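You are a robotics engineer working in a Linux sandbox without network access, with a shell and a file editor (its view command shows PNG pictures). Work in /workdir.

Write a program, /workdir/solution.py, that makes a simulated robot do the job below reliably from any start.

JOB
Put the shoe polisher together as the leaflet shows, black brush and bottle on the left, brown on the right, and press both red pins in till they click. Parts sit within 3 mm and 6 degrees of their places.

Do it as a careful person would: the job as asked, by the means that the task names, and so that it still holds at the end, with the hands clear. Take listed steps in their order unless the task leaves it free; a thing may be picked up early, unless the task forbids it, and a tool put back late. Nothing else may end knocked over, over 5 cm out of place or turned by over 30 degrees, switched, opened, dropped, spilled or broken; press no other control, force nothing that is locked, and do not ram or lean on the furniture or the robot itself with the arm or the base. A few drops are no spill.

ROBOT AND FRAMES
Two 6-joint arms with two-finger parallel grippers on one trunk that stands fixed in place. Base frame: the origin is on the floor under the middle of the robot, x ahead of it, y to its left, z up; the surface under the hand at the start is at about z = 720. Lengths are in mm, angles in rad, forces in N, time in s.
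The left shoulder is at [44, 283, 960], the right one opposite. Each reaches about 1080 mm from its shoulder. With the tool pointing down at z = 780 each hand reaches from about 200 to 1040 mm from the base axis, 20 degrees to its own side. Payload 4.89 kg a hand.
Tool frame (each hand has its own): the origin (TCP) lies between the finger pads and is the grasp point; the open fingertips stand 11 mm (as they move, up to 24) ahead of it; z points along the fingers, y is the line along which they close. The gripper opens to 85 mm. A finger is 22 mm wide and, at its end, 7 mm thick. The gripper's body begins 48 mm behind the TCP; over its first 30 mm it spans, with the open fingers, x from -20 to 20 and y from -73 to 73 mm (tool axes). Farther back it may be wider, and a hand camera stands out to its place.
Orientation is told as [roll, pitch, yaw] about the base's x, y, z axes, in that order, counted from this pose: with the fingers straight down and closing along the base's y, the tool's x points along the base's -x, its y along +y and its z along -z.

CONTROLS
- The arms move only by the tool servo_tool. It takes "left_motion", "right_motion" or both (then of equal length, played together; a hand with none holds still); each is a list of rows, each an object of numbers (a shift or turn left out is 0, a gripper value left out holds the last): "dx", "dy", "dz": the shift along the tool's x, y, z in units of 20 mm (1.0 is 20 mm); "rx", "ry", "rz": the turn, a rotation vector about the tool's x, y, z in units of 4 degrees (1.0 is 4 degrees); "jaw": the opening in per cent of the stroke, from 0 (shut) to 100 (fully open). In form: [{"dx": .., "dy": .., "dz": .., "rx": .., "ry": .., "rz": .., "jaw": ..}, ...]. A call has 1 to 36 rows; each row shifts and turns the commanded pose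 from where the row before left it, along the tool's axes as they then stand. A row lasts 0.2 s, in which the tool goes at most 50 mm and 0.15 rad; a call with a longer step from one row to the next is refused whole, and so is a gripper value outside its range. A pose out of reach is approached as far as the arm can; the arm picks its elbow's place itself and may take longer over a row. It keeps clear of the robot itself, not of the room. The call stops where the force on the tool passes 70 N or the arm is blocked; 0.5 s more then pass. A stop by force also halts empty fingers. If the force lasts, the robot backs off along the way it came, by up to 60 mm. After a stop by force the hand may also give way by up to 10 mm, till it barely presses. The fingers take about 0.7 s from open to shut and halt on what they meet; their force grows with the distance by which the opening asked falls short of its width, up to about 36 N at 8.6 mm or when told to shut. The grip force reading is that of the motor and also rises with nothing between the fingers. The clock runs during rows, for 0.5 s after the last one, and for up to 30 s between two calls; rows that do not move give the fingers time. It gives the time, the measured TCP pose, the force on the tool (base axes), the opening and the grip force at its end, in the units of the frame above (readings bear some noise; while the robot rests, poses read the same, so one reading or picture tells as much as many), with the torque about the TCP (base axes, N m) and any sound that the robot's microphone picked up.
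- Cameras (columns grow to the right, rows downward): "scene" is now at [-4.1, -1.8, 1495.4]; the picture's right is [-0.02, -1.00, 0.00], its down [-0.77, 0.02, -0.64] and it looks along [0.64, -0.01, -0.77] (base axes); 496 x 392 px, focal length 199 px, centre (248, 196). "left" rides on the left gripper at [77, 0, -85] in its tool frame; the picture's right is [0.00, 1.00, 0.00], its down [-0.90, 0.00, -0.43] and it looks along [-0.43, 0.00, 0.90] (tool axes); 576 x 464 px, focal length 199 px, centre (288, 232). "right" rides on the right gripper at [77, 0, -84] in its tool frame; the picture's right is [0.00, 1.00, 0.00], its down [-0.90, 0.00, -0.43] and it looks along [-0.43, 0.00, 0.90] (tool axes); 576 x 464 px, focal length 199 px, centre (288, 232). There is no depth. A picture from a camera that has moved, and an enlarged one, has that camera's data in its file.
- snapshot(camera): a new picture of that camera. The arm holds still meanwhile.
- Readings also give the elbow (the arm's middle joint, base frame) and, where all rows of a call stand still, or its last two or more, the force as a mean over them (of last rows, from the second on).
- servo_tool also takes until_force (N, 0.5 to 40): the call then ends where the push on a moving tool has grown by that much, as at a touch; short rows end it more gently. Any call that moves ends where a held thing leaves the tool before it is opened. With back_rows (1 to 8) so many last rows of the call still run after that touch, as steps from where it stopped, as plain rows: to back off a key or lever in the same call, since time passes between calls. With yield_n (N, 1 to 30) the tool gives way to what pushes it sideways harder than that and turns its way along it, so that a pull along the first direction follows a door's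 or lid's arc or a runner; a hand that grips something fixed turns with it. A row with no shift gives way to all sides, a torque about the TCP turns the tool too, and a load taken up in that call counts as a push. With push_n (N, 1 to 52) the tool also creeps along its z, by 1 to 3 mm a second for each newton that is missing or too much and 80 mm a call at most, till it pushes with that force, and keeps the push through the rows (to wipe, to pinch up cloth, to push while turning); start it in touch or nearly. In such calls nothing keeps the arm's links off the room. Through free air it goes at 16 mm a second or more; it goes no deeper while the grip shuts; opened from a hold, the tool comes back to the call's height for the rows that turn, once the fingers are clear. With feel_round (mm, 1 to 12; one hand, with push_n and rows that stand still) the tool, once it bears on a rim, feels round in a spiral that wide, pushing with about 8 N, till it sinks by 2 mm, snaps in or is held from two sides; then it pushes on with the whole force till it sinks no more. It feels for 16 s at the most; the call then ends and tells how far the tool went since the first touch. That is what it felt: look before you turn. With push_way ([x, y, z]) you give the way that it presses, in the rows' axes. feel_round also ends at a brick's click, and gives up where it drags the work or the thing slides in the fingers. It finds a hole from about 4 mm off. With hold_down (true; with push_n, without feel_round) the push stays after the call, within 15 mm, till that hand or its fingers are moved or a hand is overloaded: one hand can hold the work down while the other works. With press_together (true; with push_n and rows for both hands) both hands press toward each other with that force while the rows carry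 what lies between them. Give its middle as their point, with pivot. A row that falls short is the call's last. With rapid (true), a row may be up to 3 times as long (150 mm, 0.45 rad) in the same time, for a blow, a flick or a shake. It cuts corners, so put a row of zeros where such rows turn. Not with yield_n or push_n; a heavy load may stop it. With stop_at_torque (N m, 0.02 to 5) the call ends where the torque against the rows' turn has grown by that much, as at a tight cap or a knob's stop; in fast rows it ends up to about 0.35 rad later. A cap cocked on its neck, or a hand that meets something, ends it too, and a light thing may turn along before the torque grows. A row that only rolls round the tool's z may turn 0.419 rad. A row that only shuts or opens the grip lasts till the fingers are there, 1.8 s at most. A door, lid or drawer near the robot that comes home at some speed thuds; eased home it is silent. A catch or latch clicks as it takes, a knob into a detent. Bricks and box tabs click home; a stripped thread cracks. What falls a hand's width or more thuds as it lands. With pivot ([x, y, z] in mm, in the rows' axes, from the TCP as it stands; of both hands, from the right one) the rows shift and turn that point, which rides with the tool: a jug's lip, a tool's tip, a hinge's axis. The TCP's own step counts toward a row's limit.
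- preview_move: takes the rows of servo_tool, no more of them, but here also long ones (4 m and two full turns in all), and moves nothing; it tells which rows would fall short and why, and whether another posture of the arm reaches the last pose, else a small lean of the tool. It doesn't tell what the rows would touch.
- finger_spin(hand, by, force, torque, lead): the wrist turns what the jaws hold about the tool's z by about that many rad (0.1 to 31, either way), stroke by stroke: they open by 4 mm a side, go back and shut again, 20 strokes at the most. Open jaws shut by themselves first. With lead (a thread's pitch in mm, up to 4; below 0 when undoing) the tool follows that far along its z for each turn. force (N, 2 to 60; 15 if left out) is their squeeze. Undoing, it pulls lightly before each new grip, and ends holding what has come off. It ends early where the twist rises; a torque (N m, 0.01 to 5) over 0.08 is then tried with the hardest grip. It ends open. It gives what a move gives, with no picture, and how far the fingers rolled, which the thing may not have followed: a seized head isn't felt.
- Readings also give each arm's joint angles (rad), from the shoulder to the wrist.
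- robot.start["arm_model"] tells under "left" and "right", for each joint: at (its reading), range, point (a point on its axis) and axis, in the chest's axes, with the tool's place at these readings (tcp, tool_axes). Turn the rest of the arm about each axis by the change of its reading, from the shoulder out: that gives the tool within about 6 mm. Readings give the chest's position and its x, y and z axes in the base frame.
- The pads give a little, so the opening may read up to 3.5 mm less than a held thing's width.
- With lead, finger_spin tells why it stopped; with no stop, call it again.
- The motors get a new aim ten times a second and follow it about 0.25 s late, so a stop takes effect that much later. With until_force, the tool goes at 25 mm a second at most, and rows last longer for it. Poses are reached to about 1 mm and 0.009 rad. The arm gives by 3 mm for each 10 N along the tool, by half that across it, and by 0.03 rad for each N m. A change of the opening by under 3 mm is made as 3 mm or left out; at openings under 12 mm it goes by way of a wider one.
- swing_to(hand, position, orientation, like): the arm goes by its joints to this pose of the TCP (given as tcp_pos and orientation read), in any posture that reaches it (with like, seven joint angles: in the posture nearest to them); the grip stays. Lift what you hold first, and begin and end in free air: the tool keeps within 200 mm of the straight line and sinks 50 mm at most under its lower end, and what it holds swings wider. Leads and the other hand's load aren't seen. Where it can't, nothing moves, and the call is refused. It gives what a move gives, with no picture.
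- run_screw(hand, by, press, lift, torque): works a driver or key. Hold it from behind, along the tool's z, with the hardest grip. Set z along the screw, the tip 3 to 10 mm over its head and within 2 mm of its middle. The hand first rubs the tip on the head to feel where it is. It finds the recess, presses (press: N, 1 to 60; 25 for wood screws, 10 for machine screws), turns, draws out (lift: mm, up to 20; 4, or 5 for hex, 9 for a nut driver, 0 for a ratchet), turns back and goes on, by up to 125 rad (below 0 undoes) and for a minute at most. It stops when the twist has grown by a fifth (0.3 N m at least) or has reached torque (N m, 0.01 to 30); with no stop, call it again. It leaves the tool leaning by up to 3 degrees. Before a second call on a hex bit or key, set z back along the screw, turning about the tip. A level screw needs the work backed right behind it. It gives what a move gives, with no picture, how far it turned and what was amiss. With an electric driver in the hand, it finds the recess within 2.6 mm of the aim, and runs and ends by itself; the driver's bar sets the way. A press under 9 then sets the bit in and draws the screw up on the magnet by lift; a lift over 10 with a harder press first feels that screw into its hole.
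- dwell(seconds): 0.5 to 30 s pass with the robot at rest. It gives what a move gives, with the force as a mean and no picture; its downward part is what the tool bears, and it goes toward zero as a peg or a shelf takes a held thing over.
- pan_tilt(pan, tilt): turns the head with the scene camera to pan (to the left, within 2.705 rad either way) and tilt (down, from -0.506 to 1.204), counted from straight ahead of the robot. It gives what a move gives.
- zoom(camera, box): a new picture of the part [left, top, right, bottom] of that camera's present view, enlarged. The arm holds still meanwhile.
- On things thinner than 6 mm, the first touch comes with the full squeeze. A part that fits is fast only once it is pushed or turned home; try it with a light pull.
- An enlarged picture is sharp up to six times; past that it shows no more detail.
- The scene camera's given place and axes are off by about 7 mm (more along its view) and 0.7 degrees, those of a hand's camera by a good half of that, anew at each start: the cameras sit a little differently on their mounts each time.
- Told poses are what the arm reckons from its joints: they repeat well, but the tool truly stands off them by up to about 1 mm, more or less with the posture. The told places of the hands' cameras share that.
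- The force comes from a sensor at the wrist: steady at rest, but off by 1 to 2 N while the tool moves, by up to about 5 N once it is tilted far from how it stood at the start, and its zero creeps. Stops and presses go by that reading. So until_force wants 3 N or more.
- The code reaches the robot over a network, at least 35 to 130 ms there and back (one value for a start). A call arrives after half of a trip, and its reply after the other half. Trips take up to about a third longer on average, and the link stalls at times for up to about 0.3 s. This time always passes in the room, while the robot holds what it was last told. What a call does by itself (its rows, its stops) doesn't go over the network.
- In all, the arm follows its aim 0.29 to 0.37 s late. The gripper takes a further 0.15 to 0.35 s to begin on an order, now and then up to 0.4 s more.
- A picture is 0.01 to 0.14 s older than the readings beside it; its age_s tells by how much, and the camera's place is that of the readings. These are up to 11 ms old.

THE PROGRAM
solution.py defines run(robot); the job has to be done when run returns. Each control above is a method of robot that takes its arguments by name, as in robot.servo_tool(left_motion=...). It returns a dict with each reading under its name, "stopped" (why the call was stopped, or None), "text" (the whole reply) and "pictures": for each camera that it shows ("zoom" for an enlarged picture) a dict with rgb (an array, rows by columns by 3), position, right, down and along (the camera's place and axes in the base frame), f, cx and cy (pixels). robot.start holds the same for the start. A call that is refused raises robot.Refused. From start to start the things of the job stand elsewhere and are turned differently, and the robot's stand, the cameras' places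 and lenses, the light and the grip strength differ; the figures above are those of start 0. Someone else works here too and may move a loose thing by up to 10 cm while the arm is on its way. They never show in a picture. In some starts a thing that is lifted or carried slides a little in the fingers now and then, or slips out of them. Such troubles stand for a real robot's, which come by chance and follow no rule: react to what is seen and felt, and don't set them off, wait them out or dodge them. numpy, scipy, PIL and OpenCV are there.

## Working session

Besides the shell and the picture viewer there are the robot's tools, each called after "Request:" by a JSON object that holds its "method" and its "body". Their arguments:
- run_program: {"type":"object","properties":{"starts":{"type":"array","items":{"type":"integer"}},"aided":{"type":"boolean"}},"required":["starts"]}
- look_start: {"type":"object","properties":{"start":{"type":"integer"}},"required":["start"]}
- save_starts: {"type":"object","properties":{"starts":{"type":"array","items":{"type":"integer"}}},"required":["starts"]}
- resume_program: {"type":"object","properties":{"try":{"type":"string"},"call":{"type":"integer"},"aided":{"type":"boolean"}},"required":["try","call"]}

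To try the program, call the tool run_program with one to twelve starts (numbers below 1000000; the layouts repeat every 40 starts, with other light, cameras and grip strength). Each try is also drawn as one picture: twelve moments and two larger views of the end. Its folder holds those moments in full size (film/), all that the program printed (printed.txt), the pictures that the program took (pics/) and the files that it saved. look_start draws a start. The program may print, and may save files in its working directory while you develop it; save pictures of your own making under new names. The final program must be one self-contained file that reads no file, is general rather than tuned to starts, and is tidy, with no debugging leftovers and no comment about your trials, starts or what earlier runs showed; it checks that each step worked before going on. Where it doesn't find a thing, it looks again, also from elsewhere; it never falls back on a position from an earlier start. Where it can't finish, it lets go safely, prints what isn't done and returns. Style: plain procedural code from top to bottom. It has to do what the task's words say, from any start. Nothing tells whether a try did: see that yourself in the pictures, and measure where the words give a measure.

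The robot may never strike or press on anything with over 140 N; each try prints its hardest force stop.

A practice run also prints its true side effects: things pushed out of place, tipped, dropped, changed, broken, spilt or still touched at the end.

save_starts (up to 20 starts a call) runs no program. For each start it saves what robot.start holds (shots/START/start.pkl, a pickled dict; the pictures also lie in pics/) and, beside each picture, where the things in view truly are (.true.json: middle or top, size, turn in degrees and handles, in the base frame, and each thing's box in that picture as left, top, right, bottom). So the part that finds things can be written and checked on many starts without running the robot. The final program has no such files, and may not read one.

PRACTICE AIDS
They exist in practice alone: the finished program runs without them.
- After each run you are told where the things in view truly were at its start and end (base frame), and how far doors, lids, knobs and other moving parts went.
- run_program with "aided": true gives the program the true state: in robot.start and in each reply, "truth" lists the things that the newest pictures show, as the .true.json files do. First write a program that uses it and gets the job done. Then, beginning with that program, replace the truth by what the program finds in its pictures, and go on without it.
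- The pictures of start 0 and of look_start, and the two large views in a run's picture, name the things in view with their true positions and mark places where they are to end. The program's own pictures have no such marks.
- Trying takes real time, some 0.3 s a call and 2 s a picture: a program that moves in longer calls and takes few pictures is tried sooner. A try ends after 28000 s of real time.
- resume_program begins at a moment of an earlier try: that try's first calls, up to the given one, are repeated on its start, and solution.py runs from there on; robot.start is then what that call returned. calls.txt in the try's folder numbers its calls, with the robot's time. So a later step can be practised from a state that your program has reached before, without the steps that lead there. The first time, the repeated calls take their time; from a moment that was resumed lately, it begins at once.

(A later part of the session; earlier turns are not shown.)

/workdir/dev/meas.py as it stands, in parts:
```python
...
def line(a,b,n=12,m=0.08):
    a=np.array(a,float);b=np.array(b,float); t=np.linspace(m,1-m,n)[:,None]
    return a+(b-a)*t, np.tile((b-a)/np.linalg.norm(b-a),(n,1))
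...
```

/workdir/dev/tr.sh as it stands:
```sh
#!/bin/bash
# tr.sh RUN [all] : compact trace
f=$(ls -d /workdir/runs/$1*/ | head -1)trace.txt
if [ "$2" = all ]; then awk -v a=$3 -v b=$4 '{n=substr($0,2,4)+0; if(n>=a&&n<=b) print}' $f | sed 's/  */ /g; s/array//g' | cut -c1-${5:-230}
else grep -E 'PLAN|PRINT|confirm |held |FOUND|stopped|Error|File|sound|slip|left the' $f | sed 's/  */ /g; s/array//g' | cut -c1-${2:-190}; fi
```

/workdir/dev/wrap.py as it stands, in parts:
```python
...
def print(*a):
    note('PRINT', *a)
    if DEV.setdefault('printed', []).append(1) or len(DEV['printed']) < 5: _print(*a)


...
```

Request:
{"method": "run_program", "body": {"starts": [0,1,3,4,7,8], "aided": true}}

```text
start 0: the program ran to its end; ended at 943 s after 415 calls; force stops 0; side effects: none; picture: runs/016_start0/film.png
truly, at the start (base frame, mm): metal flange middle [585.0, 220.0, 747.0], turned 0.0 degrees; black brush wheel middle [695.0, 265.0, 772.0], turned 0.0 degrees; yellow spacer middle [585.0, 320.0, 742.0], turned 180.0 degrees; felt buff middle [695.0, 332.0, 771.0], turned 0.0 degrees; metal flange middle [585.0, 270.0, 747.0], turned 0.0 degrees; green splash guard middle [719.0, 173.0, 789.0], turned -90.0 degrees; black cream bottle middle [459.0, 200.0, 766.0], turned 112.0 degrees; metal flange middle [585.0, -360.0, 747.0], turned 0.0 degrees; brown brush wheel middle [695.0, -406.0, 772.0], turned 0.0 degrees; yellow spacer middle [585.0, -460.0, 742.0], turned 180.0 degrees; felt buff middle [695.0, -472.0, 771.0], turned 0.0 degrees; metal flange middle [585.0, -410.0, 747.0], turned 0.0 degrees; green splash guard middle [703.0, -315.0, 736.0], turned 10.0 degrees; brown cream bottle middle [534.0, -320.0, 766.0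], turned -96.0 degrees; red locking pin middle [502.0, 380.0, 731.0], turned -177.0 degrees; red locking pin middle [497.0, -440.0, 736.0], turned 18.0 degrees
truly, at the end (base frame, mm): metal flange middle [600.0, 8.0, 795.0], turned 0.0 degrees; black brush wheel middle [600.0, 27.0, 795.0], turned 180.0 degrees; yellow spacer middle [600.0, 50.0, 795.0], turned 0.0 degrees; felt buff middle [600.0, 69.0, 795.0], turned 0.0 degrees; metal flange middle [600.0, 84.0, 795.0], turned 0.0 degrees; green splash guard middle [636.0, 46.0, 803.0], turned -90.0 degrees; black cream bottle middle [600.0, -41.0, 844.0], turned 118.0 degrees; metal flange middle [600.0, -148.0, 795.0], turned 180.0 degrees; brown brush wheel middle [600.0, -167.0, 795.0], turned 180.0 degrees; yellow spacer middle [600.0, -190.0, 795.0], turned 180.0 degrees; felt buff middle [600.0, -209.0, 795.0], turned 180.0 degrees; metal flange middle [600.0, -224.0, 795.0], turned 180.0 degrees; green splash guard middle [636.0, -186.0, 803.0], turned -90.0 degrees; brown cream bottle middle [600.0, -99.0, 844.0], turned -91.0 degrees; red locking pin middle [600.0, 97.0, 799.0], turned -46.0 degrees; red locking pin middle [615.0, -234.0, 750.0], turned -99.0 degrees
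flange 1 off by [1.1 0.5]
flange -1 off by [1.4 0.5]
black brush 1 not confirmed
brown brush -1 off by [1.9 1.3]

start 1: the program ran to its end; ended at 723 s after 318 calls; force stops 0; side effects: polisher pin1 is still touched; picture: runs/016_start1/film.png
truly, at the start (base frame, mm): metal flange middle [685.0, 320.0, 747.0], turned 0.0 degrees; black brush wheel middle [795.0, 365.0, 772.0], turned 0.0 degrees; yellow spacer middle [685.0, 420.0, 742.0], turned 180.0 degrees; felt buff middle [795.0, 432.0, 771.0], turned 1.0 degrees; metal flange middle [685.0, 370.0, 747.0], turned 0.0 degrees; green splash guard middle [541.0, 320.0, 731.0], turned -72.0 degrees; black cream bottle middle [560.0, 209.0, 766.0], turned -65.0 degrees; metal flange middle [685.0, -260.0, 747.0], turned 0.0 degrees; brown brush wheel middle [795.0, -305.0, 772.0], turned 0.0 degrees; yellow spacer middle [685.0, -360.0, 742.0], turned 180.0 degrees; felt buff middle [795.0, -372.0, 771.0], turned 1.0 degrees; metal flange middle [685.0, -310.0, 747.0], turned 0.0 degrees; green splash guard middle [858.0, -109.0, 736.0], turned 12.0 degrees; brown cream bottle middle [573.0, -291.0, 766.0], turned -145.0 degrees; red locking pin middle [598.0, 258.0, 736.0], turned 119.0 degrees; red locking pin middle [586.0, -357.0, 736.0], turned 47.0 degrees
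truly, at the end (base frame, mm): metal flange middle [700.0, 108.0, 795.0], turned 0.0 degrees; black brush wheel middle [700.0, 127.0, 795.0], turned 180.0 degrees; yellow spacer middle [700.0, 150.0, 795.0], turned 0.0 degrees; felt buff middle [700.0, 169.0, 795.0], turned 180.0 degrees; metal flange middle [700.0, 184.0, 795.0], turned 0.0 degrees; green splash guard middle [541.0, 320.0, 731.0], turned -72.0 degrees; black cream bottle middle [560.0, 209.0, 766.0], turned -65.0 degrees; metal flange middle [700.0, -48.0, 795.0], turned 180.0 degrees; brown brush wheel middle [700.0, -67.0, 795.0], turned 0.0 degrees; felt buff middle [700.0, -109.0, 795.0], turned 0.0 degrees; metal flange middle [700.0, -124.0, 795.0], turned 180.0 degrees; green splash guard middle [858.0, -109.0, 736.0], turned 12.0 degrees; brown cream bottle middle [545.0, -269.0, 766.0], turned -140.0 degrees; red locking pin middle [700.0, 196.0, 799.0], turned 105.0 degrees; red locking pin middle [700.0, -136.0, 805.0], turned -78.0 degrees; shoe polisher middle [700.0, 30.0, 777.0], turned -90.0 degrees
flange 1 off by [0.3 0.6]
flange -1 off by [0.7 0.7]
black brush 1 not confirmed
brown brush -1 off by [1.9 0.9]
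 1564, in run
    assemble(leaflet_steps())
    ~~~~~~~~^^^^^^^^^^^^^^^^^
  File "solution.py", line 1568, in assemble
    while steps and fit_part(*steps[0], steps):
                    ~~~~~~~~^^^^^^^^^^^^^^^^^^
  File "solution.py", line 1528, in fit_part
    job = transfer(thing, job)
  File "solution.py", line 1401, in transfer
    if bring_home(thing, job):
       ~~~~~~~~~~^^^^^^^^^^^^
  File "solution.py", line 1370, in bring_home
    short = push_home(hand, home, goal)
  File "solution.py", line 1341, in push_home
    play(hand, [shifted(start, way * (lengths[0] - length)) for length in lengths[1:]],
    ~~~~^^^^^^^^^^^^^^^^^^^^^^^^^^^^^^^^^^^^^^^^^^^^^^^^^^^^^^^^^^^^^^^^^^^^^^^^^^^^^^^
         until_force=firmness * goal['push'])
         ^^^^^^^^^^^^^^^^^^^^^^^^^^^^^^^^^^^^
  File "solution.py", line 1630, in <lambda>
    globals()[name] = lambda *a, **k: g(f, *a, **k)
                                      ~^^^^^^^^^^^^
  File "solution.py", line 1653, in _
    note(' ', hand[0], caller(), len(poses), 'rows', '' if opening is None else f'jaw{opening:.0f}', ' '.join(f'{k[:5]}={v}' for k, v in options.items() if k != 'push_way'), 'p', tool(hand)[:3, 3], 'miss', tool(hand)[:3, 3] - poses[-1][:3, 3],
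                                                                                                                                                                                                                                  ~~~~~^^^^
IndexError: list index out of range

start 3: the program did not end by itself; ended at 74 s after 49 calls; force stops 0; side effects: none; picture: runs/016_start3/film.png
truly, at the start (base frame, mm): metal flange middle [635.0, 320.0, 747.0], turned 0.0 degrees; black brush wheel middle [745.0, 365.0, 772.0], turned 0.0 degrees; yellow spacer middle [635.0, 420.0, 742.0], turned 180.0 degrees; felt buff middle [745.0, 432.0, 771.0], turned 3.0 degrees; metal flange middle [635.0, 370.0, 747.0], turned 0.0 degrees; green splash guard middle [831.0, 45.0, 734.0], turned -5.0 degrees; black cream bottle middle [506.0, 216.0, 766.0], turned 44.0 degrees; metal flange middle [635.0, -260.0, 747.0], turned 0.0 degrees; brown brush wheel middle [745.0, -305.0, 772.0], turned 0.0 degrees; yellow spacer middle [635.0, -360.0, 742.0], turned 180.0 degrees; felt buff middle [745.0, -372.0, 771.0], turned 3.0 degrees; metal flange middle [635.0, -310.0, 747.0], turned 0.0 degrees; green splash guard middle [689.0, -205.0, 736.0], turned -105.0 degrees; brown cream bottle middle [558.0, -266.0, 766.0], turned -129.0 degrees; red locking pin middle [445.0, 304.0, 738.0], turned -162.0 degrees; red locking pin middle [573.0, -393.0, 736.0], turned 158.0 degrees
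truly, at the end (base frame, mm): metal flange middle [635.0, 320.0, 747.0], turned 0.0 degrees; black brush wheel middle [745.0, 365.0, 772.0], turned 0.0 degrees; yellow spacer middle [635.0, 420.0, 742.0], turned 180.0 degrees; felt buff middle [745.0, 432.0, 771.0], turned 3.0 degrees; metal flange middle [635.0, 370.0, 747.0], turned 0.0 degrees; green splash guard middle [831.0, 45.0, 734.0], turned -5.0 degrees; black cream bottle middle [506.0, 216.0, 766.0], turned 44.0 degrees; metal flange middle [635.0, -260.0, 747.0], turned 0.0 degrees; brown brush wheel middle [745.0, -305.0, 772.0], turned 0.0 degrees; yellow spacer middle [635.0, -360.0, 742.0], turned 180.0 degrees; felt buff middle [745.0, -372.0, 771.0], turned 3.0 degrees; metal flange middle [635.0, -310.0, 747.0], turned 0.0 degrees; green splash guard middle [689.0, -205.0, 736.0], turned -105.0 degrees; brown cream bottle middle [558.0, -266.0, 766.0], turned -129.0 degrees; red locking pin middle [445.0, 304.0, 738.0], turned -162.0 degrees; red locking pin middle [573.0, -393.0, 736.0], turned 158.0 degrees

start 4: the program ran to its end; ended at 375 s after 164 calls; force stops 0; side effects: none; picture: runs/016_start4/film.png
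truly, at the start (base frame, mm): metal flange middle [585.0, 320.0, 747.0], turned 0.0 degrees; black brush wheel middle [695.0, 365.0, 772.0], turned 0.0 degrees; yellow spacer middle [585.0, 420.0, 742.0], turned 180.0 degrees; felt buff middle [695.0, 432.0, 771.0], turned 0.0 degrees; metal flange middle [585.0, 370.0, 747.0], turned 0.0 degrees; green splash guard middle [624.0, 272.0, 736.0], turned -75.0 degrees; black cream bottle middle [448.0, 237.0, 766.0], turned 75.0 degrees; metal flange middle [585.0, -262.0, 748.0], turned 90.0 degrees; brown brush wheel middle [695.0, -305.0, 772.0], turned 0.0 degrees; yellow spacer middle [585.0, -360.0, 742.0], turned 180.0 degrees; felt buff middle [695.0, -372.0, 771.0], turned 0.0 degrees; metal flange middle [585.0, -310.0, 747.0], turned 0.0 degrees; green splash guard middle [639.0, -211.0, 750.0], turned -76.0 degrees; brown cream bottle middle [526.0, -246.0, 766.0], turned -4.0 degrees; red locking pin middle [411.0, 348.0, 736.0], turned -81.0 degrees; red locking pin middle [537.0, -354.0, 736.0], turned 40.0 degrees
truly, at the end (base frame, mm): metal flange middle [600.0, 108.0, 795.0], turned 0.0 degrees; black brush wheel middle [600.0, 127.0, 795.0], turned 180.0 degrees; yellow spacer middle [585.0, 420.0, 742.0], turned 180.0 degrees; felt buff middle [695.0, 432.0, 771.0], turned 0.0 degrees; metal flange middle [585.0, 370.0, 747.0], turned 0.0 degrees; green splash guard middle [460.0, 120.0, 736.0], turned 0.0 degrees; black cream bottle middle [448.0, 237.0, 766.0], turned 75.0 degrees; metal flange middle [600.0, -48.0, 795.0], turned 0.0 degrees; brown brush wheel middle [695.0, -305.0, 772.0], turned 0.0 degrees; yellow spacer middle [585.0, -360.0, 742.0], turned 180.0 degrees; felt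 buff middle [695.0, -372.0, 771.0], turned 0.0 degrees; metal flange middle [585.0, -310.0, 747.0], turned 0.0 degrees; green splash guard middle [639.0, -200.0, 740.0], turned -83.0 degrees; brown cream bottle middle [445.0, -241.0, 766.0], turned 2.0 degrees; red locking pin middle [411.0, 348.0, 736.0], turned -81.0 degrees; red locking pin middle [430.0, -371.0, 736.0], turned -180.0 degrees
flange 1 off by [0.7 0.4]
flange -1 off by [0.4 1. ]
black brush 1 off by [2.3 1.9]
Not done: the brown brush on the right is not fitted.

start 7: the program ran to its end; ended at 520 s after 239 calls; force stops 0; side effects: none; picture: runs/016_start7/film.png
truly, at the start (base frame, mm): metal flange middle [735.0, 170.0, 747.0], turned 0.0 degrees; black brush wheel middle [845.0, 215.0, 772.0], turned 0.0 degrees; yellow spacer middle [735.0, 270.0, 742.0], turned 180.0 degrees; felt buff middle [845.0, 282.0, 771.0], turned 1.0 degrees; metal flange middle [735.0, 220.0, 747.0], turned 0.0 degrees; green splash guard middle [904.0, -41.0, 732.0], turned -130.0 degrees; black cream bottle middle [566.0, 149.0, 766.0], turned 123.0 degrees; metal flange middle [735.0, -410.0, 747.0], turned 0.0 degrees; brown brush wheel middle [845.0, -455.0, 772.0], turned -5.0 degrees; yellow spacer middle [735.0, -510.0, 742.0], turned 180.0 degrees; felt buff middle [845.0, -522.0, 771.0], turned 1.0 degrees; metal flange middle [735.0, -460.0, 747.0], turned 0.0 degrees; green splash guard middle [847.0, -370.0, 744.0], turned 29.0 degrees; brown cream bottle middle [628.0, -332.0, 766.0], turned 34.0 degrees; red locking pin middle [601.0, 270.0, 736.0], turned 40.0 degrees; red locking pin middle [619.0, -506.0, 736.0], turned 54.0 degrees
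truly, at the end (base frame, mm): metal flange middle [750.0, -42.0, 795.0], turned 0.0 degrees; black brush wheel middle [750.0, -23.0, 795.0], turned 0.0 degrees; yellow spacer middle [750.0, 0.0, 795.0], turned 180.0 degrees; felt buff middle [750.0, 19.0, 795.0], turned 178.0 degrees; metal flange middle [735.0, 220.0, 747.0], turned 0.0 degrees; green splash guard middle [904.0, -41.0, 732.0], turned -130.0 degrees; black cream bottle middle [566.0, 149.0, 766.0], turned 123.0 degrees; metal flange middle [750.0, -198.0, 795.0], turned 0.0 degrees; brown brush wheel middle [750.0, -217.0, 795.0], turned 0.0 degrees; yellow spacer middle [750.0, -240.0, 795.0], turned 180.0 degrees; felt buff middle [750.0, -259.0, 795.0], turned 0.0 degrees; metal flange middle [750.0, 34.0, 795.0], turned 0.0 degrees; green splash guard middle [847.0, -370.0, 744.0], turned 29.0 degrees; brown cream bottle middle [628.0, -332.0, 766.0], turned 34.0 degrees; red locking pin middle [601.0, 270.0, 736.0], turned 40.0 degrees; red locking pin middle [619.0, -506.0, 736.0], turned 54.0 degrees
flange 1 off by [0.7 0.5]
flange -1 off by [1.  0.4]
black brush 1 not confirmed
brown brush -1 off by [1.7 1.3]

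start 8: the program did not end by itself; ended at 76 s after 49 calls; force stops 0; side effects: none; picture: runs/016_start8/film.png
truly, at the start (base frame, mm): metal flange middle [685.0, 170.0, 747.0], turned 0.0 degrees; black brush wheel middle [795.0, 215.0, 772.0], turned 0.0 degrees; yellow spacer middle [686.0, 271.0, 742.0], turned 180.0 degrees; felt buff middle [795.0, 282.0, 771.0], turned -1.0 degrees; metal flange middle [685.0, 220.0, 747.0], turned 0.0 degrees; green splash guard middle [599.0, 257.0, 736.0], turned 117.0 degrees; black cream bottle middle [520.0, 13.0, 766.0], turned 133.0 degrees; metal flange middle [685.0, -410.0, 747.0], turned 0.0 degrees; brown brush wheel middle [795.0, -455.0, 772.0], turned 0.0 degrees; yellow spacer middle [685.0, -510.0, 742.0], turned 180.0 degrees; felt buff middle [795.0, -522.0, 771.0], turned -1.0 degrees; metal flange middle [685.0, -460.0, 747.0], turned 0.0 degrees; green splash guard middle [827.0, -371.0, 731.0], turned 85.0 degrees; brown cream bottle middle [559.0, -410.0, 766.0], turned 84.0 degrees; red locking pin middle [550.0, 172.0, 736.0], turned -135.0 degrees; red locking pin middle [599.0, -556.0, 736.0], turned 98.0 degrees
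truly, at the end (base frame, mm): metal flange middle [685.0, 170.0, 747.0], turned 0.0 degrees; black brush wheel middle [795.0, 215.0, 772.0], turned 0.0 degrees; yellow spacer middle [686.0, 271.0, 742.0], turned 180.0 degrees; felt buff middle [795.0, 282.0, 771.0], turned -1.0 degrees; metal flange middle [685.0, 220.0, 747.0], turned 0.0 degrees; green splash guard middle [599.0, 257.0, 736.0], turned 117.0 degrees; black cream bottle middle [520.0, 13.0, 766.0], turned 133.0 degrees; metal flange middle [685.0, -410.0, 747.0], turned 0.0 degrees; brown brush wheel middle [795.0, -455.0, 772.0], turned 0.0 degrees; yellow spacer middle [685.0, -510.0, 742.0], turned 180.0 degrees; felt buff middle [795.0, -522.0, 771.0], turned -1.0 degrees; metal flange middle [685.0, -460.0, 747.0], turned 0.0 degrees; green splash guard middle [827.0, -371.0, 731.0], turned 85.0 degrees; brown cream bottle middle [559.0, -410.0, 766.0], turned 84.0 degrees; red locking pin middle [550.0, 172.0, 736.0], turned -135.0 degrees; red locking pin middle [599.0, -556.0, 736.0], turned 98.0 degrees
```

```bash
cd /workdir; ls runs/016_start3 runs/016_start8; cat runs/016_start3/printed.txt | tail; tail -5 runs/016_start3/calls.txt | cut -c1-300; cat runs/016_start8/printed.txt | tail;  tail -3 runs/016_start8/calls.txt | cut -c1-300; free -g; nproc
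```

```text
runs/016_start3:
calls.txt
film
film.png
pics
printed.txt
solution.py

runs/016_start8:
calls.txt
film
film.png
pics
printed.txt
solution.py
45 73.5 s servo_tool
46 73.6 s zoom
47 73.7 s zoom
48 73.7 s zoom
49 73.8 s zoom
47 75.0 s zoom
48 75.4 s zoom
49 75.9 s zoom
               total        used        free      shared  buff/cache   available
Mem:               3           0           3           0           0           3
Swap:              0           0           0
2
```

```bash
cd /workdir && dev/tr.sh 016_start0 170
```

```text
[ 49 104.2] FOUND 25.5s missing {'bowl': 1, 'stand': 2}
[ 49 104.2] PLAN 0 0.7s ('flange', ([-15. , 290.2, 18.2])) ('left', 'cost 0.5 lean 0/0 to', ([ 0., 78., 66.]), 'grip', ([ 0. , 0. , 18.3]), 52.86, 48.86)
[ 53 159.0] confirm flange [29, 30] True mark 0.74 [-15.1 290.2 18.5] moved [-0.1 -0.1 0.3] axis [ -0. 100. -1.] (truth-est [ 0.1 -0.2 -0.5] tilt 90)
[ 59 170.0] held flange change [-0.4 0.1 -0.2] [-0. 0.7 -0. ] (truth-est [-0.3 -0.1 -0.2] tilt 90)
[ 61 172.7] held flange change [0. 0. 0.] [0. 0. 0.] (truth-est [0. 0. 0.] tilt 90)
[ 63 181.7] l push_home<bring_home<transfer 29 rows until=10.0 p [-0.5 78.2 84.1] miss [-0.4 4.1 -0.4] F [0.5, 2.3, -0.2] gap 36.7 stopped in row 29 (left hand): F's line
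[ 69 189.5] confirm flange [33, 34] True mark 0.70 [ 0.2 78.6 66.9] moved [0.7 0.8 1.2] axis [ -0. -100. 1.] (truth-est [-0.2 -0.6 -0.9] tilt 90)
[ 69 189.5] PRINT flange 1 off by [1.1 0.5]
[ 69 189.5] PLAN 1 0.5s ('flange', ([ -14.9, -290.4, 18.3])) ('right', 'cost 0.5 lean 1/0 to', ([ 0., -78., 66.]), 'grip', ([ 0. , 0. , 18.3]), 52.86, 48.86)
[ 74 202.6] confirm flange [35, 36] True mark 0.86 [ -15. -290.2 18.5] moved [-0.2 0.2 0.2] axis [ 0. -100. 1.] (truth-est [ 0. 0.2 -0.5] tilt 90)
[ 80 213.5] held flange change [ 1.2 -0.2 -1.8] [ 0. -0.8 -0. ] (truth-est [ 1. 1.2 -2.2] tilt 90)
[ 82 217.1] held flange change [0. 0. 0.] [0. 0. 0.] (truth-est [ 1. 1.4 -1.1] tilt 89)
[ 84 221.3] r push_home<bring_home<transfer 30 rows until=10.0 p [ -0.9 -179.9 83.4] miss [ -1. -107. 1.4] F [-2.4, -0.2, 3.2] gap 36.7 stopped in row 6 (right hand): F's
[ 86 234.6] r push_home<bring_home<transfer 8 rows until=10.0 p [ -1.2 -77.6 83.7] miss [ 0.2 -5.6 0.2] F [0.3, -0.6, -0.8] gap 36.7 stopped in row 8 (right hand): F's li
[ 92 242.3] confirm flange [39, 40] True mark 0.63 [ -0.1 -79.1 66.8] moved [ 0.4 0.2 -0.7] axis [ 0. 100. 1.] (truth-est [ 0.1 1.1 -0.8] tilt 90)
[ 92 242.3] PRINT flange -1 off by [1.4 0.5]
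[ 92 242.3] PLAN 2 0.3s ('black brush', ([ 95. , 334.8, 43.7])) ('left', 'cost 1.1 lean 30/0 to', ([ 0., 97., 66.]), 'grip', ([ 0., 0., 45.]), 46, 37)
[ 97 254.0] confirm black brush [41, 42] True mark 0.64 [ 94.6 334.4 43.2] moved [-0.5 -0.4 -0.6] axis [ -1. 100. -0.] (truth-est [ 0.4 0.6 -0.2] tilt 90)
[ 103 264.7] held black brush change [0. 0. 0.] [0. 0. 0.] (truth-est [0.3 0. 0.6] tilt 90)
[ 105 269.2] held black brush change [0. 0. 0.] [0. 0. 0.] (truth-est [-0.3 0.1 0.6] tilt 91)
[ 107 277.9] l push_home<bring_home<transfer 28 rows until=10.0 p [ 0.5 96.8 111.4] miss [-0.1 4.4 -0.3] F [-0.2, 1.7, -0.8] gap 30.0 stopped in row 28 (left hand): F's l
[ 113 285.6] confirm black brush [45, 46] False mark 0.46 [-0.2 97.1 65.7] moved [0. 0. 0.] axis [ -0. -100. -1.] (truth-est [ 0.2 -0.1 0.3] tilt 90)
[ 113 285.6] PRINT black brush 1 not confirmed
[ 113 285.6] PLAN 3 0.1s ('brown brush', ([ 94.5, -334.8, 44.6])) ('right', 'cost 0.7 lean 3/0 to', ([ 0., -97., 66.]), 'grip', ([ 0., 0., 45.]), 46, 37)
[ 118 297.5] confirm brown brush [47, 48] True mark 0.67 [ 95.3 -336. 43.2] moved [ 0.7 -1.2 -1.4] axis [ 2. 100. -1.] (truth-est [-0.3 -0. -0.2] tilt 90)
[ 124 308.2] held brown brush change [0. 0. 0.] [0. 0. 0.] (truth-est [-0.1 -0. 0.4] tilt 90)
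[ 126 312.3] held brown brush change [0. 0. 0.] [0. 0. 0.] (truth-est [-0.2 0.3 0.5] tilt 91)
[ 128 321.0] r push_home<bring_home<transfer 28 rows until=10.0 p [ -0.3 -96.9 110.4] miss [ 0.7 -4.4 -0.1] F [-0.5, -2.3, -0.8] gap 30.0 stopped in row 28 (right hand): 
[ 134 328.7] confirm brown brush [51, 52] True mark 0.64 [ -0.2 -98.7 65.3] moved [-0.6 -1.3 -0.5] axis [ 2. 100. -1.] (truth-est [0.2 1.7 0.7] tilt 90)
[ 134 328.7] PRINT brown brush -1 off by [1.9 1.3]
[ 134 328.7] PLAN 4 4.2s ('spacer', ([-14.8, 390.8, 12.1])) ('left', 'cost 1.1 lean 2/0 to', ([ 0., 120., 66.]), 'grip', ([-11. , 0. , 21.4]), 41.22, 37.22)
[ 139 345.7] confirm spacer [53, 54] True mark 0.98 [-15.4 390.1 12.6] moved [-0.6 -0.7 0.5] axis [ 1. -100. -1.] (truth-est [ 0.4 -0.1 0.4] tilt 90)
[ 145 358.7] held spacer change [-0.2 0.2 -0. ] [-0. 0.4 -0. ] (truth-est [0.2 0.3 0.4] tilt 90)
[ 147 362.9] held spacer change [ 0.3 0.1 -0.3] [-0. 0.1 -0. ] (truth-est [-0.3 0.1 -0.3] tilt 89)
[ 149 370.7] l push_home<bring_home<transfer 22 rows until=10.0 p [ -0.4 131.3 87.5] miss [-0.1 4.7 0.3] F [1.0, 2.1, -0.7] gap 25.4 stopped in row 22 (left hand): F's li
[ 155 378.4] confirm spacer [57, 58] True mark 0.89 [ 0.1 120.9 66.8] moved [0.2 0.6 0.3] axis [ 0. 100. -2.] (truth-est [-0.1 -0.9 -0.8] tilt 90)
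[ 155 378.4] PRINT spacer 1 off by [1.2 1. ]
[ 155 378.4] PLAN 5 3.9s ('spacer', ([ -14.6, -390.9, 12.1])) ('right', 'cost 1.1 lean 3/0 to', ([ 0., -120., 66.]), 'grip', ([-11. , 0. , 21.4]), 41.22, 37.22)
[ 160 394.7] confirm spacer [59, 60] True mark 0.99 [ -14.8 -390.3 12.7] moved [-0.2 0.6 0.5] axis [ 0. -100. -1.] (truth-est [-0.2 0.3 0.3] tilt 90)
[ 166 408.3] held spacer change [ 0.3 -0.3 -0.9] [0. 0.5 0.1] (truth-est [ 0.6 0.6 -0.9] tilt 90)
[ 168 412.3] held spacer change [ 0.2 -0.3 -0.3] [0. 0.6 0.1] (truth-est [ 0.7 0.9 -1.4] tilt 90)
[ 170 419.9] r push_home<bring_home<transfer 22 rows until=10.0 p [ -0.9 -131.8 86.6] miss [-0.6 -6.5 0.2] F [0.0, -1.4, -1.0] gap 25.4 stopped in row 22 (right hand): F'
[ 172 423.0] r push_home<bring_home<transfer 3 rows until=10.0 p [ -0.8 -131.8 86.7] miss [-0.5 -6. 0.5] F [-0.2, -1.2, -0.9] gap 25.4 stopped in row 3 (right hand): F's 
[ 174 426.0] r push_home<bring_home<transfer 3 rows until=15.0 p [ -0.9 -131.8 86.6] miss [-0.5 -6. 0.5] F [0.3, -1.4, -0.8] gap 25.4 stopped in row 3 (right hand): F's l
[ 183 438.8] confirm spacer [63, 64] True mark 0.95 [ 0.1 -120.6 66.7] moved [ 0.2 -0.2 0.1] axis [ -1. -100. -2.] (truth-est [-0.1 0.6 -0.7] tilt 90)
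[ 183 438.8] PRINT spacer -1 off by [0.9 1.1]
[ 183 438.8] PLAN 6 0.2s ('buff', ([ 95.1, 402.4, 41.9])) ('left', 'cost 0.5 lean 0/0 to', ([ 0., 139., 66.]), 'grip', ([ 0. , 0. , 40.6]), 38, 26.5)
[ 188 450.3] confirm buff [65, 66] True mark 0.92 [ 94.8 402.4 41.8] moved [-0.3 0. -0.2] axis [ 0. -100. -0.] (truth-est [ 0.2 -0.4 0.2] tilt 90)
[ 194 460.6] held buff change [ 0.4 0.1 -1.1] [0.1 0.6 0.1] (truth-est [ 0.5 -0.8 0.1] tilt 90)
[ 196 465.7] held buff change [-0. -0.2 1.1] [ 0. 0.1 -0.2] (truth-est [ 0.4 -0.5 -6.7] tilt 90)
[ 198 469.9] l push_home<bring_home<transfer 18 rows until=10.0 p [ -0.5 190.3 107.1] miss [-0.3 54.9 -0. ] F [0.9, 2.1, -0.9] gap 21.8 stopped in row 6 (left hand): F's 
[ 199 482.0] l bring_home<transfer<fit_part 2 rows push_=10.0 feel_=4 p [ 0.1 138.1 113.6] miss [ 0.2 -52.2 6.5] F [0.5, 1.5, -0.1] gap 21.8 the left tool went since the 
[ 200 483.6] l push_home<bring_home<transfer 2 rows until=10.0 p [ 0.1 137.9 113.6] miss [0. 3.8 0. ] F [0.7, 2.4, -0.6] gap 21.8 stopped in row 2 (left hand): F's line, 
[ 206 491.4] confirm buff [69, 70] True mark 0.93 [ -0.1 139.5 66. ] moved [ 0.2 0.3 -6.4] axis [ 0. -100. -1.] (truth-est [ 0.1 -0.5 -0. ] tilt 90)
[ 206 491.4] PRINT buff 1 off by [0.5 0.3]
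[ 206 491.4] PLAN 7 0.0s ('buff', ([ 94.9, -402.3, 42.3])) ('right', 'cost 0.5 lean 0/0 to', ([ 0., -139., 66.]), 'grip', ([ 0. , 0. , 40.6]), 38, 26.5)
[ 211 503.2] confirm buff [71, 72] True mark 0.95 [ 95. -401.9 41.7] moved [ 0.1 0.3 -0.6] axis [ -0. -100. -0.] (truth-est [-0. -0.1 0.3] tilt 90)
[ 217 513.8] held buff change [ 0.6 -0.1 -0.5] [-0. 0.7 -0.1] (truth-est [ 0.5 0.1 -1.1] tilt 90)
[ 219 518.6] held buff change [-0.4 0.1 0. ] [ 0. -0.7 0.1] (truth-est [ 0.2 -0.3 -0.4] tilt 90)
[ 221 525.6] r push_home<bring_home<transfer 18 rows until=10.0 p [ -0.3 -138.8 106.2] miss [ 0.2 -3.5 0.3] F [-0.2, -1.4, -0.9] gap 21.8 stopped in row 18 (right hand): 
[ 227 533.6] confirm buff [75, 76] True mark 0.73 [ 0.1 -139.9 65.5] moved [-0. -0.8 -0.7] axis [ -0. -100. -0.] (truth-est [-0.1 -0.1 0.5] tilt 90)
[ 227 533.6] PRINT buff -1 off by [1. 0.3]
[ 227 533.6] PLAN 8 5.3s ('flange', ([-15.1, 340.4, 18.2])) ('left', 'cost 1.1 lean 8/7 to', ([ 0., 154., 66.]), 'grip', ([-11. , 0. , 20.3]), 52.86, 48.86)
[ 232 550.9] confirm flange [77, 78] True mark 0.85 [-15.1 340.1 18.5] moved [-0. -0.3 0.3] axis [ 0. -100. 0.] (truth-est [ 0.1 -0.1 -0.5] tilt 90)
[ 238 565.7] held flange change [-0.1 0.1 -0. ] [-0. 0.6 -0.1] (truth-est [ 0.3 -0.1 -0.5] tilt 90)
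[ 240 569.7] held flange change [-0. 0.1 -0.1] [-0. 0.2 -0.1] (truth-est [-0.5 -0.1 -0.5] tilt 90)
[ 242 575.9] l push_home<bring_home<transfer 15 rows until=10.0 p [ -0.3 168. 84.5] miss [-0. 4.7 0.1] F [0.9, 1.5, -0.6] gap 36.7 stopped in row 15 (left hand): F's line
[ 248 583.9] confirm flange [81, 82] True mark 0.59 [ 0.2 154.9 66.5] moved [0.2 0.7 0.3] axis [ 0. 100. -1.] (truth-est [-0.2 -0.9 -0.5] tilt 90)
[ 248 583.9] PRINT flange 1 off by [1.1 0.5]
[ 248 583.9] PLAN 9 4.5s ('flange', ([ -15. , -340.6, 18.7])) ('right', 'cost 1.0 lean 5/7 to', ([ 0., -154., 66.]), 'grip', ([-11. , 0. , 18.3]), 52.86, 48.86)
[ 253 600.4] confirm flange [83, 84] True mark 0.84 [ -14.8 -340.2 18.4] moved [ 0.2 0.4 -0.3] axis [ -1. 100. -0.] (truth-est [-0.2 0.2 -0.4] tilt 90)
[ 259 615.7] held flange change [ 2.2 -0.2 -0. ] [0. 1.8 0.1] (truth-est [ 0.9 2.5 -2.3] tilt 86)
[ 261 619.7] held flange change [-0.3 -0.3 0.8] [0. 0.3 0.1] (truth-est [-0. 2.1 -1.6] tilt 88)
[ 263 624.6] r push_home<bring_home<transfer 13 rows until=10.0 p [ -0.8 -182.1 87. ] miss [ -0.8 -20.5 1.2] F [-0.4, -0.1, 0.2] gap 36.7 stopped in row 10 (right hand): 
[ 265 627.9] r push_home<bring_home<transfer 6 rows until=10.0 p [ -0.5 -168. 86.8] miss [-0.3 -6.9 0.4] F [-0.4, -1.2, -0.5] gap 36.7 stopped in row 6 (right hand): F's 
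[ 267 630.9] r push_home<bring_home<transfer 3 rows until=15.0 p [ -0.6 -167.9 86.8] miss [-0.3 -5.9 0.6] F [0.0, -1.7, -0.9] gap 36.7 stopped in row 3 (right hand): F's 
[ 276 643.0] confirm flange [87, 88] False mark 0.00 [ 0.1 -156.1 67.4] moved [0. 0. 0.] axis [ 0. 100. -2.] (truth-est [-0.1 2.1 -1.4] tilt 90)
[ 276 643.0] PRINT flange -1 not confirmed
[ 276 643.0] PLAN 10 0.9s ('pin', ([-97.4, 459.7, -0.3])) ('left', 'cost 2.9 lean 49/55 to', ([ 0. , 166.5, 89.8]), 'grip', ([ 7. , 0. , 20.8]), 30, 26)
[ 281 656.8] confirm pin [89, 90] True mark 0.88 [-97.6 459.6 0.2] moved [-0.2 -0.1 0.5] axis [ 6. 98. -21.] (truth-est [ 0.2 0.1 -0.2] tilt 104)
[ 287 667.3] held pin change [ 0.2 0. -0.3] [-0. 1. -0.] (truth-est [ 0.2 -0.1 -0.3] tilt 103)
[ 289 674.7] held pin change [0.7 0.1 0.4] [-0. -1.9 -0. ] (truth-est [-0.6 -0.8 1.5] tilt 2)
[ 291 679.6] l push_home<bring_home<transfer 10 rows until=6 p [ 11.1 186. 98.5] miss [0.2 0.3 5.4] F [1.9, -0.1, -3.2] gap 13.7 stopped in row 10 (left hand): F's line, 
[ 301 699.7] confirm pin [93, 94] True mark 0.75 [ 0.9 166.7 78.5] moved [ 0.9 0.2 -1.3] axis [ 2. -1. 100.] (truth-est [-0.7 0.2 1.5] tilt 1)
[ 301 699.7] PRINT pin 1 off by [11.4 1.6]
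[ 301 699.7] PLAN 11 1.3s ('pin', ([-100.1, -378.4, 6.7])) ('right', 'cost 2.5 lean 46/45 to', ([ 0. , -166.5, 89.8]), 'grip', ([-8.5, 0. , 21.5]), 30, 21)
[ 306 713.3] confirm pin [95, 96] True mark 0.78 [ -99.7 -379. 7.3] moved [ 0.4 -0.6 0.6] axis [ 33. -94. -0.] (truth-est [-0. -0.5 -0.3] tilt 90)
[ 312 724.2] held pin change [ 0.7 0.2 -0.4] [-0.1 3.1 -0. ] (truth-est [ 1.5 0.4 -1.1] tilt 90)
[ 314 730.8] held pin change [ 0.5 0. -0.7] [-0. 0.7 0. ] (truth-est [2.3 1.7 0.2] tilt 4)
[ 316 735.1] r push_home<bring_home<transfer 10 rows until=6 p [ -9. -184.6 105.5] miss [ 0.7 -0.4 12.8] F [1.3, 0.5, 0.7] gap 13.7 stopped in row 7 (right hand): F's lin
[ 317 740.8] r bring_home<transfer<fit_part 2 rows push_=6 feel_=4 p [ -8.3 -182.9 97.7] miss [ 1.4 1.4 -7.8] F [2.1, 0.4, 2.5] gap 13.7 the right tool went since the fir
[ 318 742.4] r push_home<bring_home<transfer 3 rows until=6 p [ -8.1 -183.3 97.5] miss [ 0.2 -0.4 5.8] F [1.8, -0.1, 1.3] gap 13.7 stopped in row 3 (right hand): F's line
[ 328 762.2] confirm pin [99, 100] False mark 0.14 [ 0. -166.5 79.8] moved [0. 0. 0.] axis [ 0. 0. 100.] (truth-est [ 15. 2.5 -48.8] tilt 90)
[ 328 762.2] PRINT pin -1 not confirmed
[ 328 762.2] PLAN 12 0.2s ('black bottle', ([-141.2, 270.4, 37.7])) ('left', 'cost -0.1 lean 0/0 to', ([ 0. , 29. , 115.1]), 'grip', ([ 0. , 0. , 19.7]), 49.5, 45.5)
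[ 333 774.0] confirm black bottle [101, 102] True mark 0.79 [-141.1 270.3 38.9] moved [ 0. -0.1 1.2] axis [ -0. 0. 100.] (truth-est [ 0.1 -0.3 -1.9] tilt 0)
[ 339 784.6] held black bottle change [0.1 0.2 0.2] [-0.1 -0.7 0. ] (truth-est [ 0.5 -0.3 -1.4] tilt 0)
[ 341 789.6] held black bottle change [-0.1 0.1 0.1] [0.1 0.4 0. ] (truth-est [ 0.2 -0.6 -1.3] tilt 1)
[ 343 795.3] l push_home<bring_home<transfer 12 rows until=10.0 p [ -0.2 28.3 136.7] miss [-0.4 -0.5 5.3] F [1.2, 0.2, 1.3] gap 32.8 stopped in row 12 (left hand): F's li
[ 349 803.3] confirm black bottle [105, 106] True mark 0.72 [ -0.8 28.8 115.7] moved [-0.6 0.2 -0.9] axis [ 1. -1. 100.] (truth-est [-0.2 0.2 -0.7] tilt 0)
[ 349 803.3] PRINT black bottle 1 off by [1. 1.]
[ 349 803.3] PLAN 13 0.0s ('brown bottle', ([ -65.6, -250.1, 37.6])) ('right', 'cost -0.1 lean 0/0 to', ([ 0. , -29. , 115.1]), 'grip', ([ 0. , 0. , 19.7]), 49.5, 45.5)
[ 354 815.5] confirm brown bottle [107, 108] True mark 0.81 [ -65.8 -250.4 37.6] moved [-0.2 -0.2 -0. ] axis [ -0. -0. 100.] (truth-est [-0.2 0.4 -0.6] tilt 0)
[ 360 826.2] held brown bottle change [ 0.3 -0.5 -0.7] [ 0.1 -1. -0. ] (truth-est [ 0.2 0. -1.2] tilt 0)
[ 362 831.0] held brown bottle change [ 0. -0.2 0.3] [-0.1 0.9 -0. ] (truth-est [-0. 0.4 -0.3] tilt 1)
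[ 364 837.0] r push_home<bring_home<transfer 12 rows until=10.0 p [ 0.1 -28.5 135.4] miss [ 0.1 -0.4 4.3] F [1.2, 0.4, 0.1] gap 32.8 stopped in row 12 (right hand): F's l
[ 370 844.9] confirm brown bottle [111, 112] True mark 0.78 [ 0.6 -29.2 115.4] moved [ 0.4 0.1 -0.3] axis [ -0. 0. 100.] (truth-est [-0.6 0.2 -0.4] tilt 0)
[ 370 844.9] PRINT brown bottle -1 off by [0.7 0.1]
[ 370 844.9] PLAN 14 0.3s ('guard', ([119.4, 243.2, 60.4])) ('left', 'cost 0.2 lean 1/0 to', ([ 38., 116., 74.]), 'grip', ([-14.3, 0. , 71.5]), 52, 48)
[ 375 857.7] confirm guard [113, 114] True mark 0.87 [119.6 243.4 59.8] moved [ 0.2 0.2 -0.6] axis [ -2. 0. 100.] (truth-est [ 0.4 -0.4 0.2] tilt 2)
[ 381 868.1] held guard change [-0.9 0.2 -0.7] [-0.2 -1. -0.1] (truth-est [-0.7 -0.3 0.2] tilt 2)
[ 383 872.1] held guard change [-1.2 0.1 -0.2] [-0.1 -1.4 -0.1] (truth-est [-3. 0.3 -0. ] tilt 0)
[ 385 876.4] l push_home<bring_home<transfer 12 rows until=10.0 p [ 24.4 117. 163.8] miss [ 0.3 0.4 22.8] F [0.9, -0.4, 1.0] gap 35.9 stopped in row 7 (left hand): F's li
[ 386 882.5] l bring_home<transfer<fit_part 2 rows push_=10.0 feel_=4 p [ 26.2 116.3 147.2] miss [ 2.1 -0.3 -16.6] F [0.6, 0.0, 0.7] gap 35.9 the left tool went since the
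[ 387 884.4] l push_home<bring_home<transfer 3 rows until=10.0 p [ 26.2 116.3 147.1] miss [-0. -0. 5.9] F [0.6, 0.1, 0.6] gap 35.9 stopped in row 3 (left hand): F's line,
[ 393 892.0] confirm guard [117, 118] True mark 0.86 [ 35.8 116.5 73.9] moved [-4.8 0. -1.4] axis [ -3. 0. 100.] (truth-est [ 0.2 -0.5 0.1] tilt 3)
[ 393 892.0] PRINT guard 1 off by [2.2 1.9]
[ 393 892.0] PLAN 15 0.1s ('guard', ([ 102.2, -243.4, 7.6])) ('right', 'cost 1.5 lean 43/20 to', ([ 38., -116., 74.]), 'grip', ([-31.8, 0. , 66.9]), 52, 48)
[ 398 907.0] confirm guard [119, 120] True mark 0.82 [ 102.6 -245.1 6.9] moved [ 0.3 -1.7 -0.8] axis [ 17. -89. 43.] (truth-est [0.4 0.1 0.1] tilt 65)
[ 404 917.7] held guard change [-5.2 -0. -0.9] [ 0. -5.4 -0.1] (truth-est [ 1.9 -1.3 -4.6] tilt 65)
[ 406 924.1] held guard change [ 4. -0.1 2.6] [ 0.1 5.8 -0.1] (truth-est [ 0. -0.5 1.4] tilt 5)
[ 414 937.6] confirm guard [123, 124] True mark 0.86 [ 36. -116.4 73.6] moved [-2. -0.9 0.4] axis [ -4. 1. 100.] (truth-est [0. 0.4 0.4] tilt 3)
[ 414 937.6] PRINT guard -1 off by [2.1 2.4]
```

```bash
cd /workdir && cat > dev/tr.sh <<'EOF'
#!/bin/bash
# tr.sh RUN [width] | tr.sh RUN all FROM TO [width] | tr.sh RUN odd [width]
f=$(ls -d /workdir/runs/$1*/ | head -1)trace.txt
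short() { sed 's/  */ /g; s/array//g; s/\[ /[/g; s/truth-est/T-E/; s/<transfer//; s/<fit_part//; s/stopped in row/row/; s/ (left hand)//; s/ (right hand)//; s/: F.s line.*//; s/-0\. /0 /g; s/ 0\. / 0 /g'; }
if [ "$2" = all ]; then awk -v a=$3 -v b=$4 '{n=substr($0,2,4)+0; if(n>=a&&n<=b) print}' $f | short | cut -c1-${5:-230}
elif [ "$2" = odd ]; then python3 /workdir/dev/odd.py $f | short | cut -c1-${3:-170}
else grep -E 'PLAN|PRINT|confirm |held |FOUND|stopped|Error|File|sound|slip|left the' $f | short | cut -c1-${2:-190}; fi
EOF
cat > dev/odd.py <<'EOF'
"""Only the lines of a trace that are out of the ordinary."""
import re, sys
for l in open(sys.argv[1]):
    l = l.rstrip()
    m = re.search(r'truth-est \[([^\]]*)\]', l)
    err = max(abs(float(v)) for v in m.group(1).split()) if m else 0
    if ' PLAN ' in l:
        m = re.match(r"(\[.*?\] PLAN \d+ \S+) \('([a-z ]+)', array\((.*?)\)\) \('(\w+)', 'cost (\S+) lean (\S+) to', array\((.*?)\)", l)
        print(f"{m[1]} {m[2]} {m[3]} {m[4]} c{m[5]} {m[6]} to {m[7]}".replace(',', '') if m else l)
    elif 'confirm ' in l and (' False ' in l or err > 2) or ' held ' in l and err > (1.2 if 'pin' in l else 2): print(l)
    elif re.search(r'FOUND|Error|File|thud|crack|slip|left the|feel_|NOTE', l) or 'PRINT' in l and 'off by' not in l: print(l)
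    elif 'stopped' in l and 'push_home' not in l and 'press_pin' not in l: print(l)
EOF
dev/tr.sh 016_start1 odd; echo; dev/tr.sh 016_start4 odd; echo; dev/tr.sh 016_start7 odd
```

```text
[49 119.6] FOUND 24.1s missing {'bowl': 1, 'post': 1}
[49 119.6] PLAN 0 0.7s flange [-15.1 289.9 18.6] left c0.5 0/0 to [0. 78. 66.]
[69 188.0] PLAN 1 0.5s flange [-15.1 -290.2 18.3] right c0.5 0/0 to [0. -78. 66.]
[90 230.2] PLAN 2 0.2s black brush [94.8 335. 43.6] left c0.7 1/0 to [0. 97. 66.]
[111 273.0] confirm black brush [45, 46] False mark 0.45 [0.2 96.7 66. ] moved [0. 0 0.] axis [0 -100. 0.] (T-E [-0.2 0.3 0 ] tilt 90)
[111 273.0] PRINT black brush 1 not confirmed
[111 273.0] PLAN 3 0.1s brown brush [94.4 -334.5 44.5] right c0.7 2/0 to [0. -97. 66.]
[132 315.6] PLAN 4 3.4s spacer [-14.9 390.8 12.6] left c1.0 4/7 to [0. 120. 66.]
[153 363.9] PLAN 5 3.9s spacer [-15.1 -390. 12.3] right c1.1 0/0 to [0. -120. 66.]
[174 412.1] PLAN 6 0.2s buff [95. 402.1 42.1] left c0.5 0/0 to [0. 139. 66.]
[195 452.9] PLAN 7 0.1s buff [94.9 -402.2 41.9] right c0.5 0/0 to [0. -139. 66.]
[216 494.9] PLAN 8 5.3s flange [-15.1 340.4 18.4] left c1.1 6/7 to [0. 154. 66.]
[237 545.8] PLAN 9 5.5s flange [-15.1 -340.2 18.3] right c1.1 7/7 to [0. -154. 66.]
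[260 598.1] PLAN 10 1.4s pin [-94.1 232.6 6.7] left c2.5 48/45 to [0. 166.5 89.8]
[285 652.5] PLAN 11 2.7s brown bottle [-126.9 -321.2 37.7] right c-0.1 0/0 to [-155. -300. 37.]
[303 688.2] PLAN 12 0.9s pin [-120.8 -380.2 6.8] right c2.6 35/55 to [0. -166.5 89.8]
[313 707.6] held pin change [0 -0.1 -1. ] [0.1 -2. 0 ] (T-E [1.3 1. 0.5] tilt 90)
[315 712.9] held pin change [-0.2 -0.1 -0.3] [0. 1.3 0 ] (T-E [0.8 1.3 -0.2] tilt 3)
[318 722.7] r bring_home 2 rows push_=6 feel_=4 p [-1.2 -188.8 90.1] miss [-0.9 -1.2 -14.2] F [0.0, -0.3, 0.3] gap 13.5 the right tool went since the first touch: [-1.3, 
 File "solution.py", line 1703, in _
 File "solution.py", line 1564, in run
 File "solution.py", line 1568, in assemble
 File "solution.py", line 1528, in fit_part
 File "solution.py", line 1401, in transfer
 File "solution.py", line 1370, in bring_home
 File "solution.py", line 1341, in push_home
 File "solution.py", line 1630, in <lambda>
 File "solution.py", line 1653, in _
IndexError: list index out of range

[49 75.4] FOUND 31.5s missing {'bowl': 1, 'stand': 1}
[49 75.4] PLAN 0 2.7s flange [-14.9 290.3 18.5] left c0.8 1/0 to [0. 78. 66.]
[69 165.1] PLAN 1 3.9s flange [-15.3 -292. 17.7] right c1.2 12/7 to [0. -78. 66.]
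[90 215.5] PLAN 2 2.3s guard [23.9 242.5 7. ] left c0.8 5/5 to [-140. 90. 7.7]
[108 259.2] PLAN 3 0.1s black brush [94.5 334.4 44.4] left c0.7 4/0 to [0. 97. 66.]
[128 298.5] confirm black brush [49, 50] True mark 0.47 [-0.1 96.3 63.8] moved [-0.4 -0.7 -1.9] axis [-1. 100. -3.] (T-E [0.1 0.7 2.2] tilt 90)
[128 298.5] PLAN 4 3.0s pin [-56.9 -391. 6.4] right c0.8 3/0 to [-170. -390. 7.]
[139 322.7] held pin change [-0.8 -0.1 0.8] [0. 1. -0.] (T-E [-0.6 0.6 1.8] tilt 90)
[146 338.4] PLAN 5 0.6s brown bottle [-73.8 -276.1 37.4] right c-0.1 0/0 to [-155. -270. 37.]
[163 368.1] PLAN 6 2.0s None None
[164 374.6] PRINT Not done: the brown brush on the right is not fitted.
[164 374.6] PRINT Not done: the spacer on the left is not fitted.
[164 374.6] PRINT Not done: the spacer on the right is not fitted.
[164 374.6] PRINT Not done: the buff on the left is not fitted.
[164 374.6] PRINT Not done: the buff on the right is not fitted.
[164 374.6] PRINT Not done: the flange on the left is not fitted.
[164 374.6] PRINT Not done: the flange on the right is not fitted.
[164 374.6] PRINT Not done: the pin on the left is not fitted.
[164 374.6] PRINT Not done: the pin on the right is not fitted.
[164 374.6] PRINT Not done: the black bottle on the left is not fitted.
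[164 374.6] PRINT Not done: the brown bottle on the right is not fitted.
[164 374.6] PRINT Not done: the guard on the left is not fitted.
[164 374.6] PRINT Not done: the guard on the right is not fitted.

[49 76.3] FOUND 30.1s missing {'stand': 1}
[49 76.3] PLAN 0 0.8s flange [-15. 290. 18.4] left c0.5 1/0 to [0. 78. 66.]
[69 146.6] PLAN 1 0.5s flange [-15. -290.3 18.4] right c0.5 1/0 to [0. -78. 66.]
[90 191.0] PLAN 2 0.2s black brush [94.7 335. 43.9] left c0.7 1/0 to [0. 97. 66.]
[111 235.2] confirm black brush [45, 46] False mark 0.34 [0.8 97.2 65.4] moved [0. 0 0.] axis [0 -100. -0.] (T-E [-0.8 -0.2 0.6] tilt 90)
[111 235.2] PRINT black brush 1 not confirmed
[111 235.2] PLAN 3 0.1s brown brush [94.6 -334.5 43.9] right c0.7 2/0 to [0. -97. 66.]
[132 279.8] PLAN 4 3.8s spacer [-14.9 390.3 12.3] left c1.1 1/0 to [0. 120. 66.]
[153 328.2] PLAN 5 3.7s spacer [-14.8 -390.5 12.2] right c1.1 2/0 to [0. -120. 66.]
[174 378.1] PLAN 6 0.2s buff [95.1 402.1 41.7] left c0.5 0/0 to [0. 139. 66.]
[195 420.2] PLAN 7 0.0s buff [94.9 -402.1 42.3] right c0.5 0/0 to [0. -139. 66.]
[216 462.6] PLAN 8 3.8s flange [-14.9 -340.6 18.4] right c1.0 4/7 to [0. 154. 66.]
[238 513.6] PLAN 9 0.0s None None
[239 520.1] PRINT Not done: the flange on the right is not fitted.
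[239 520.1] PRINT Not done: the pin on the left is not fitted.
[239 520.1] PRINT Not done: the pin on the right is not fitted.
[239 520.1] PRINT Not done: the black bottle on the left is not fitted.
[239 520.1] PRINT Not done: the brown bottle on the right is not fitted.
[239 520.1] PRINT Not done: the guard on the left is not fitted.
[239 520.1] PRINT Not done: the guard on the right is not fitted.
```

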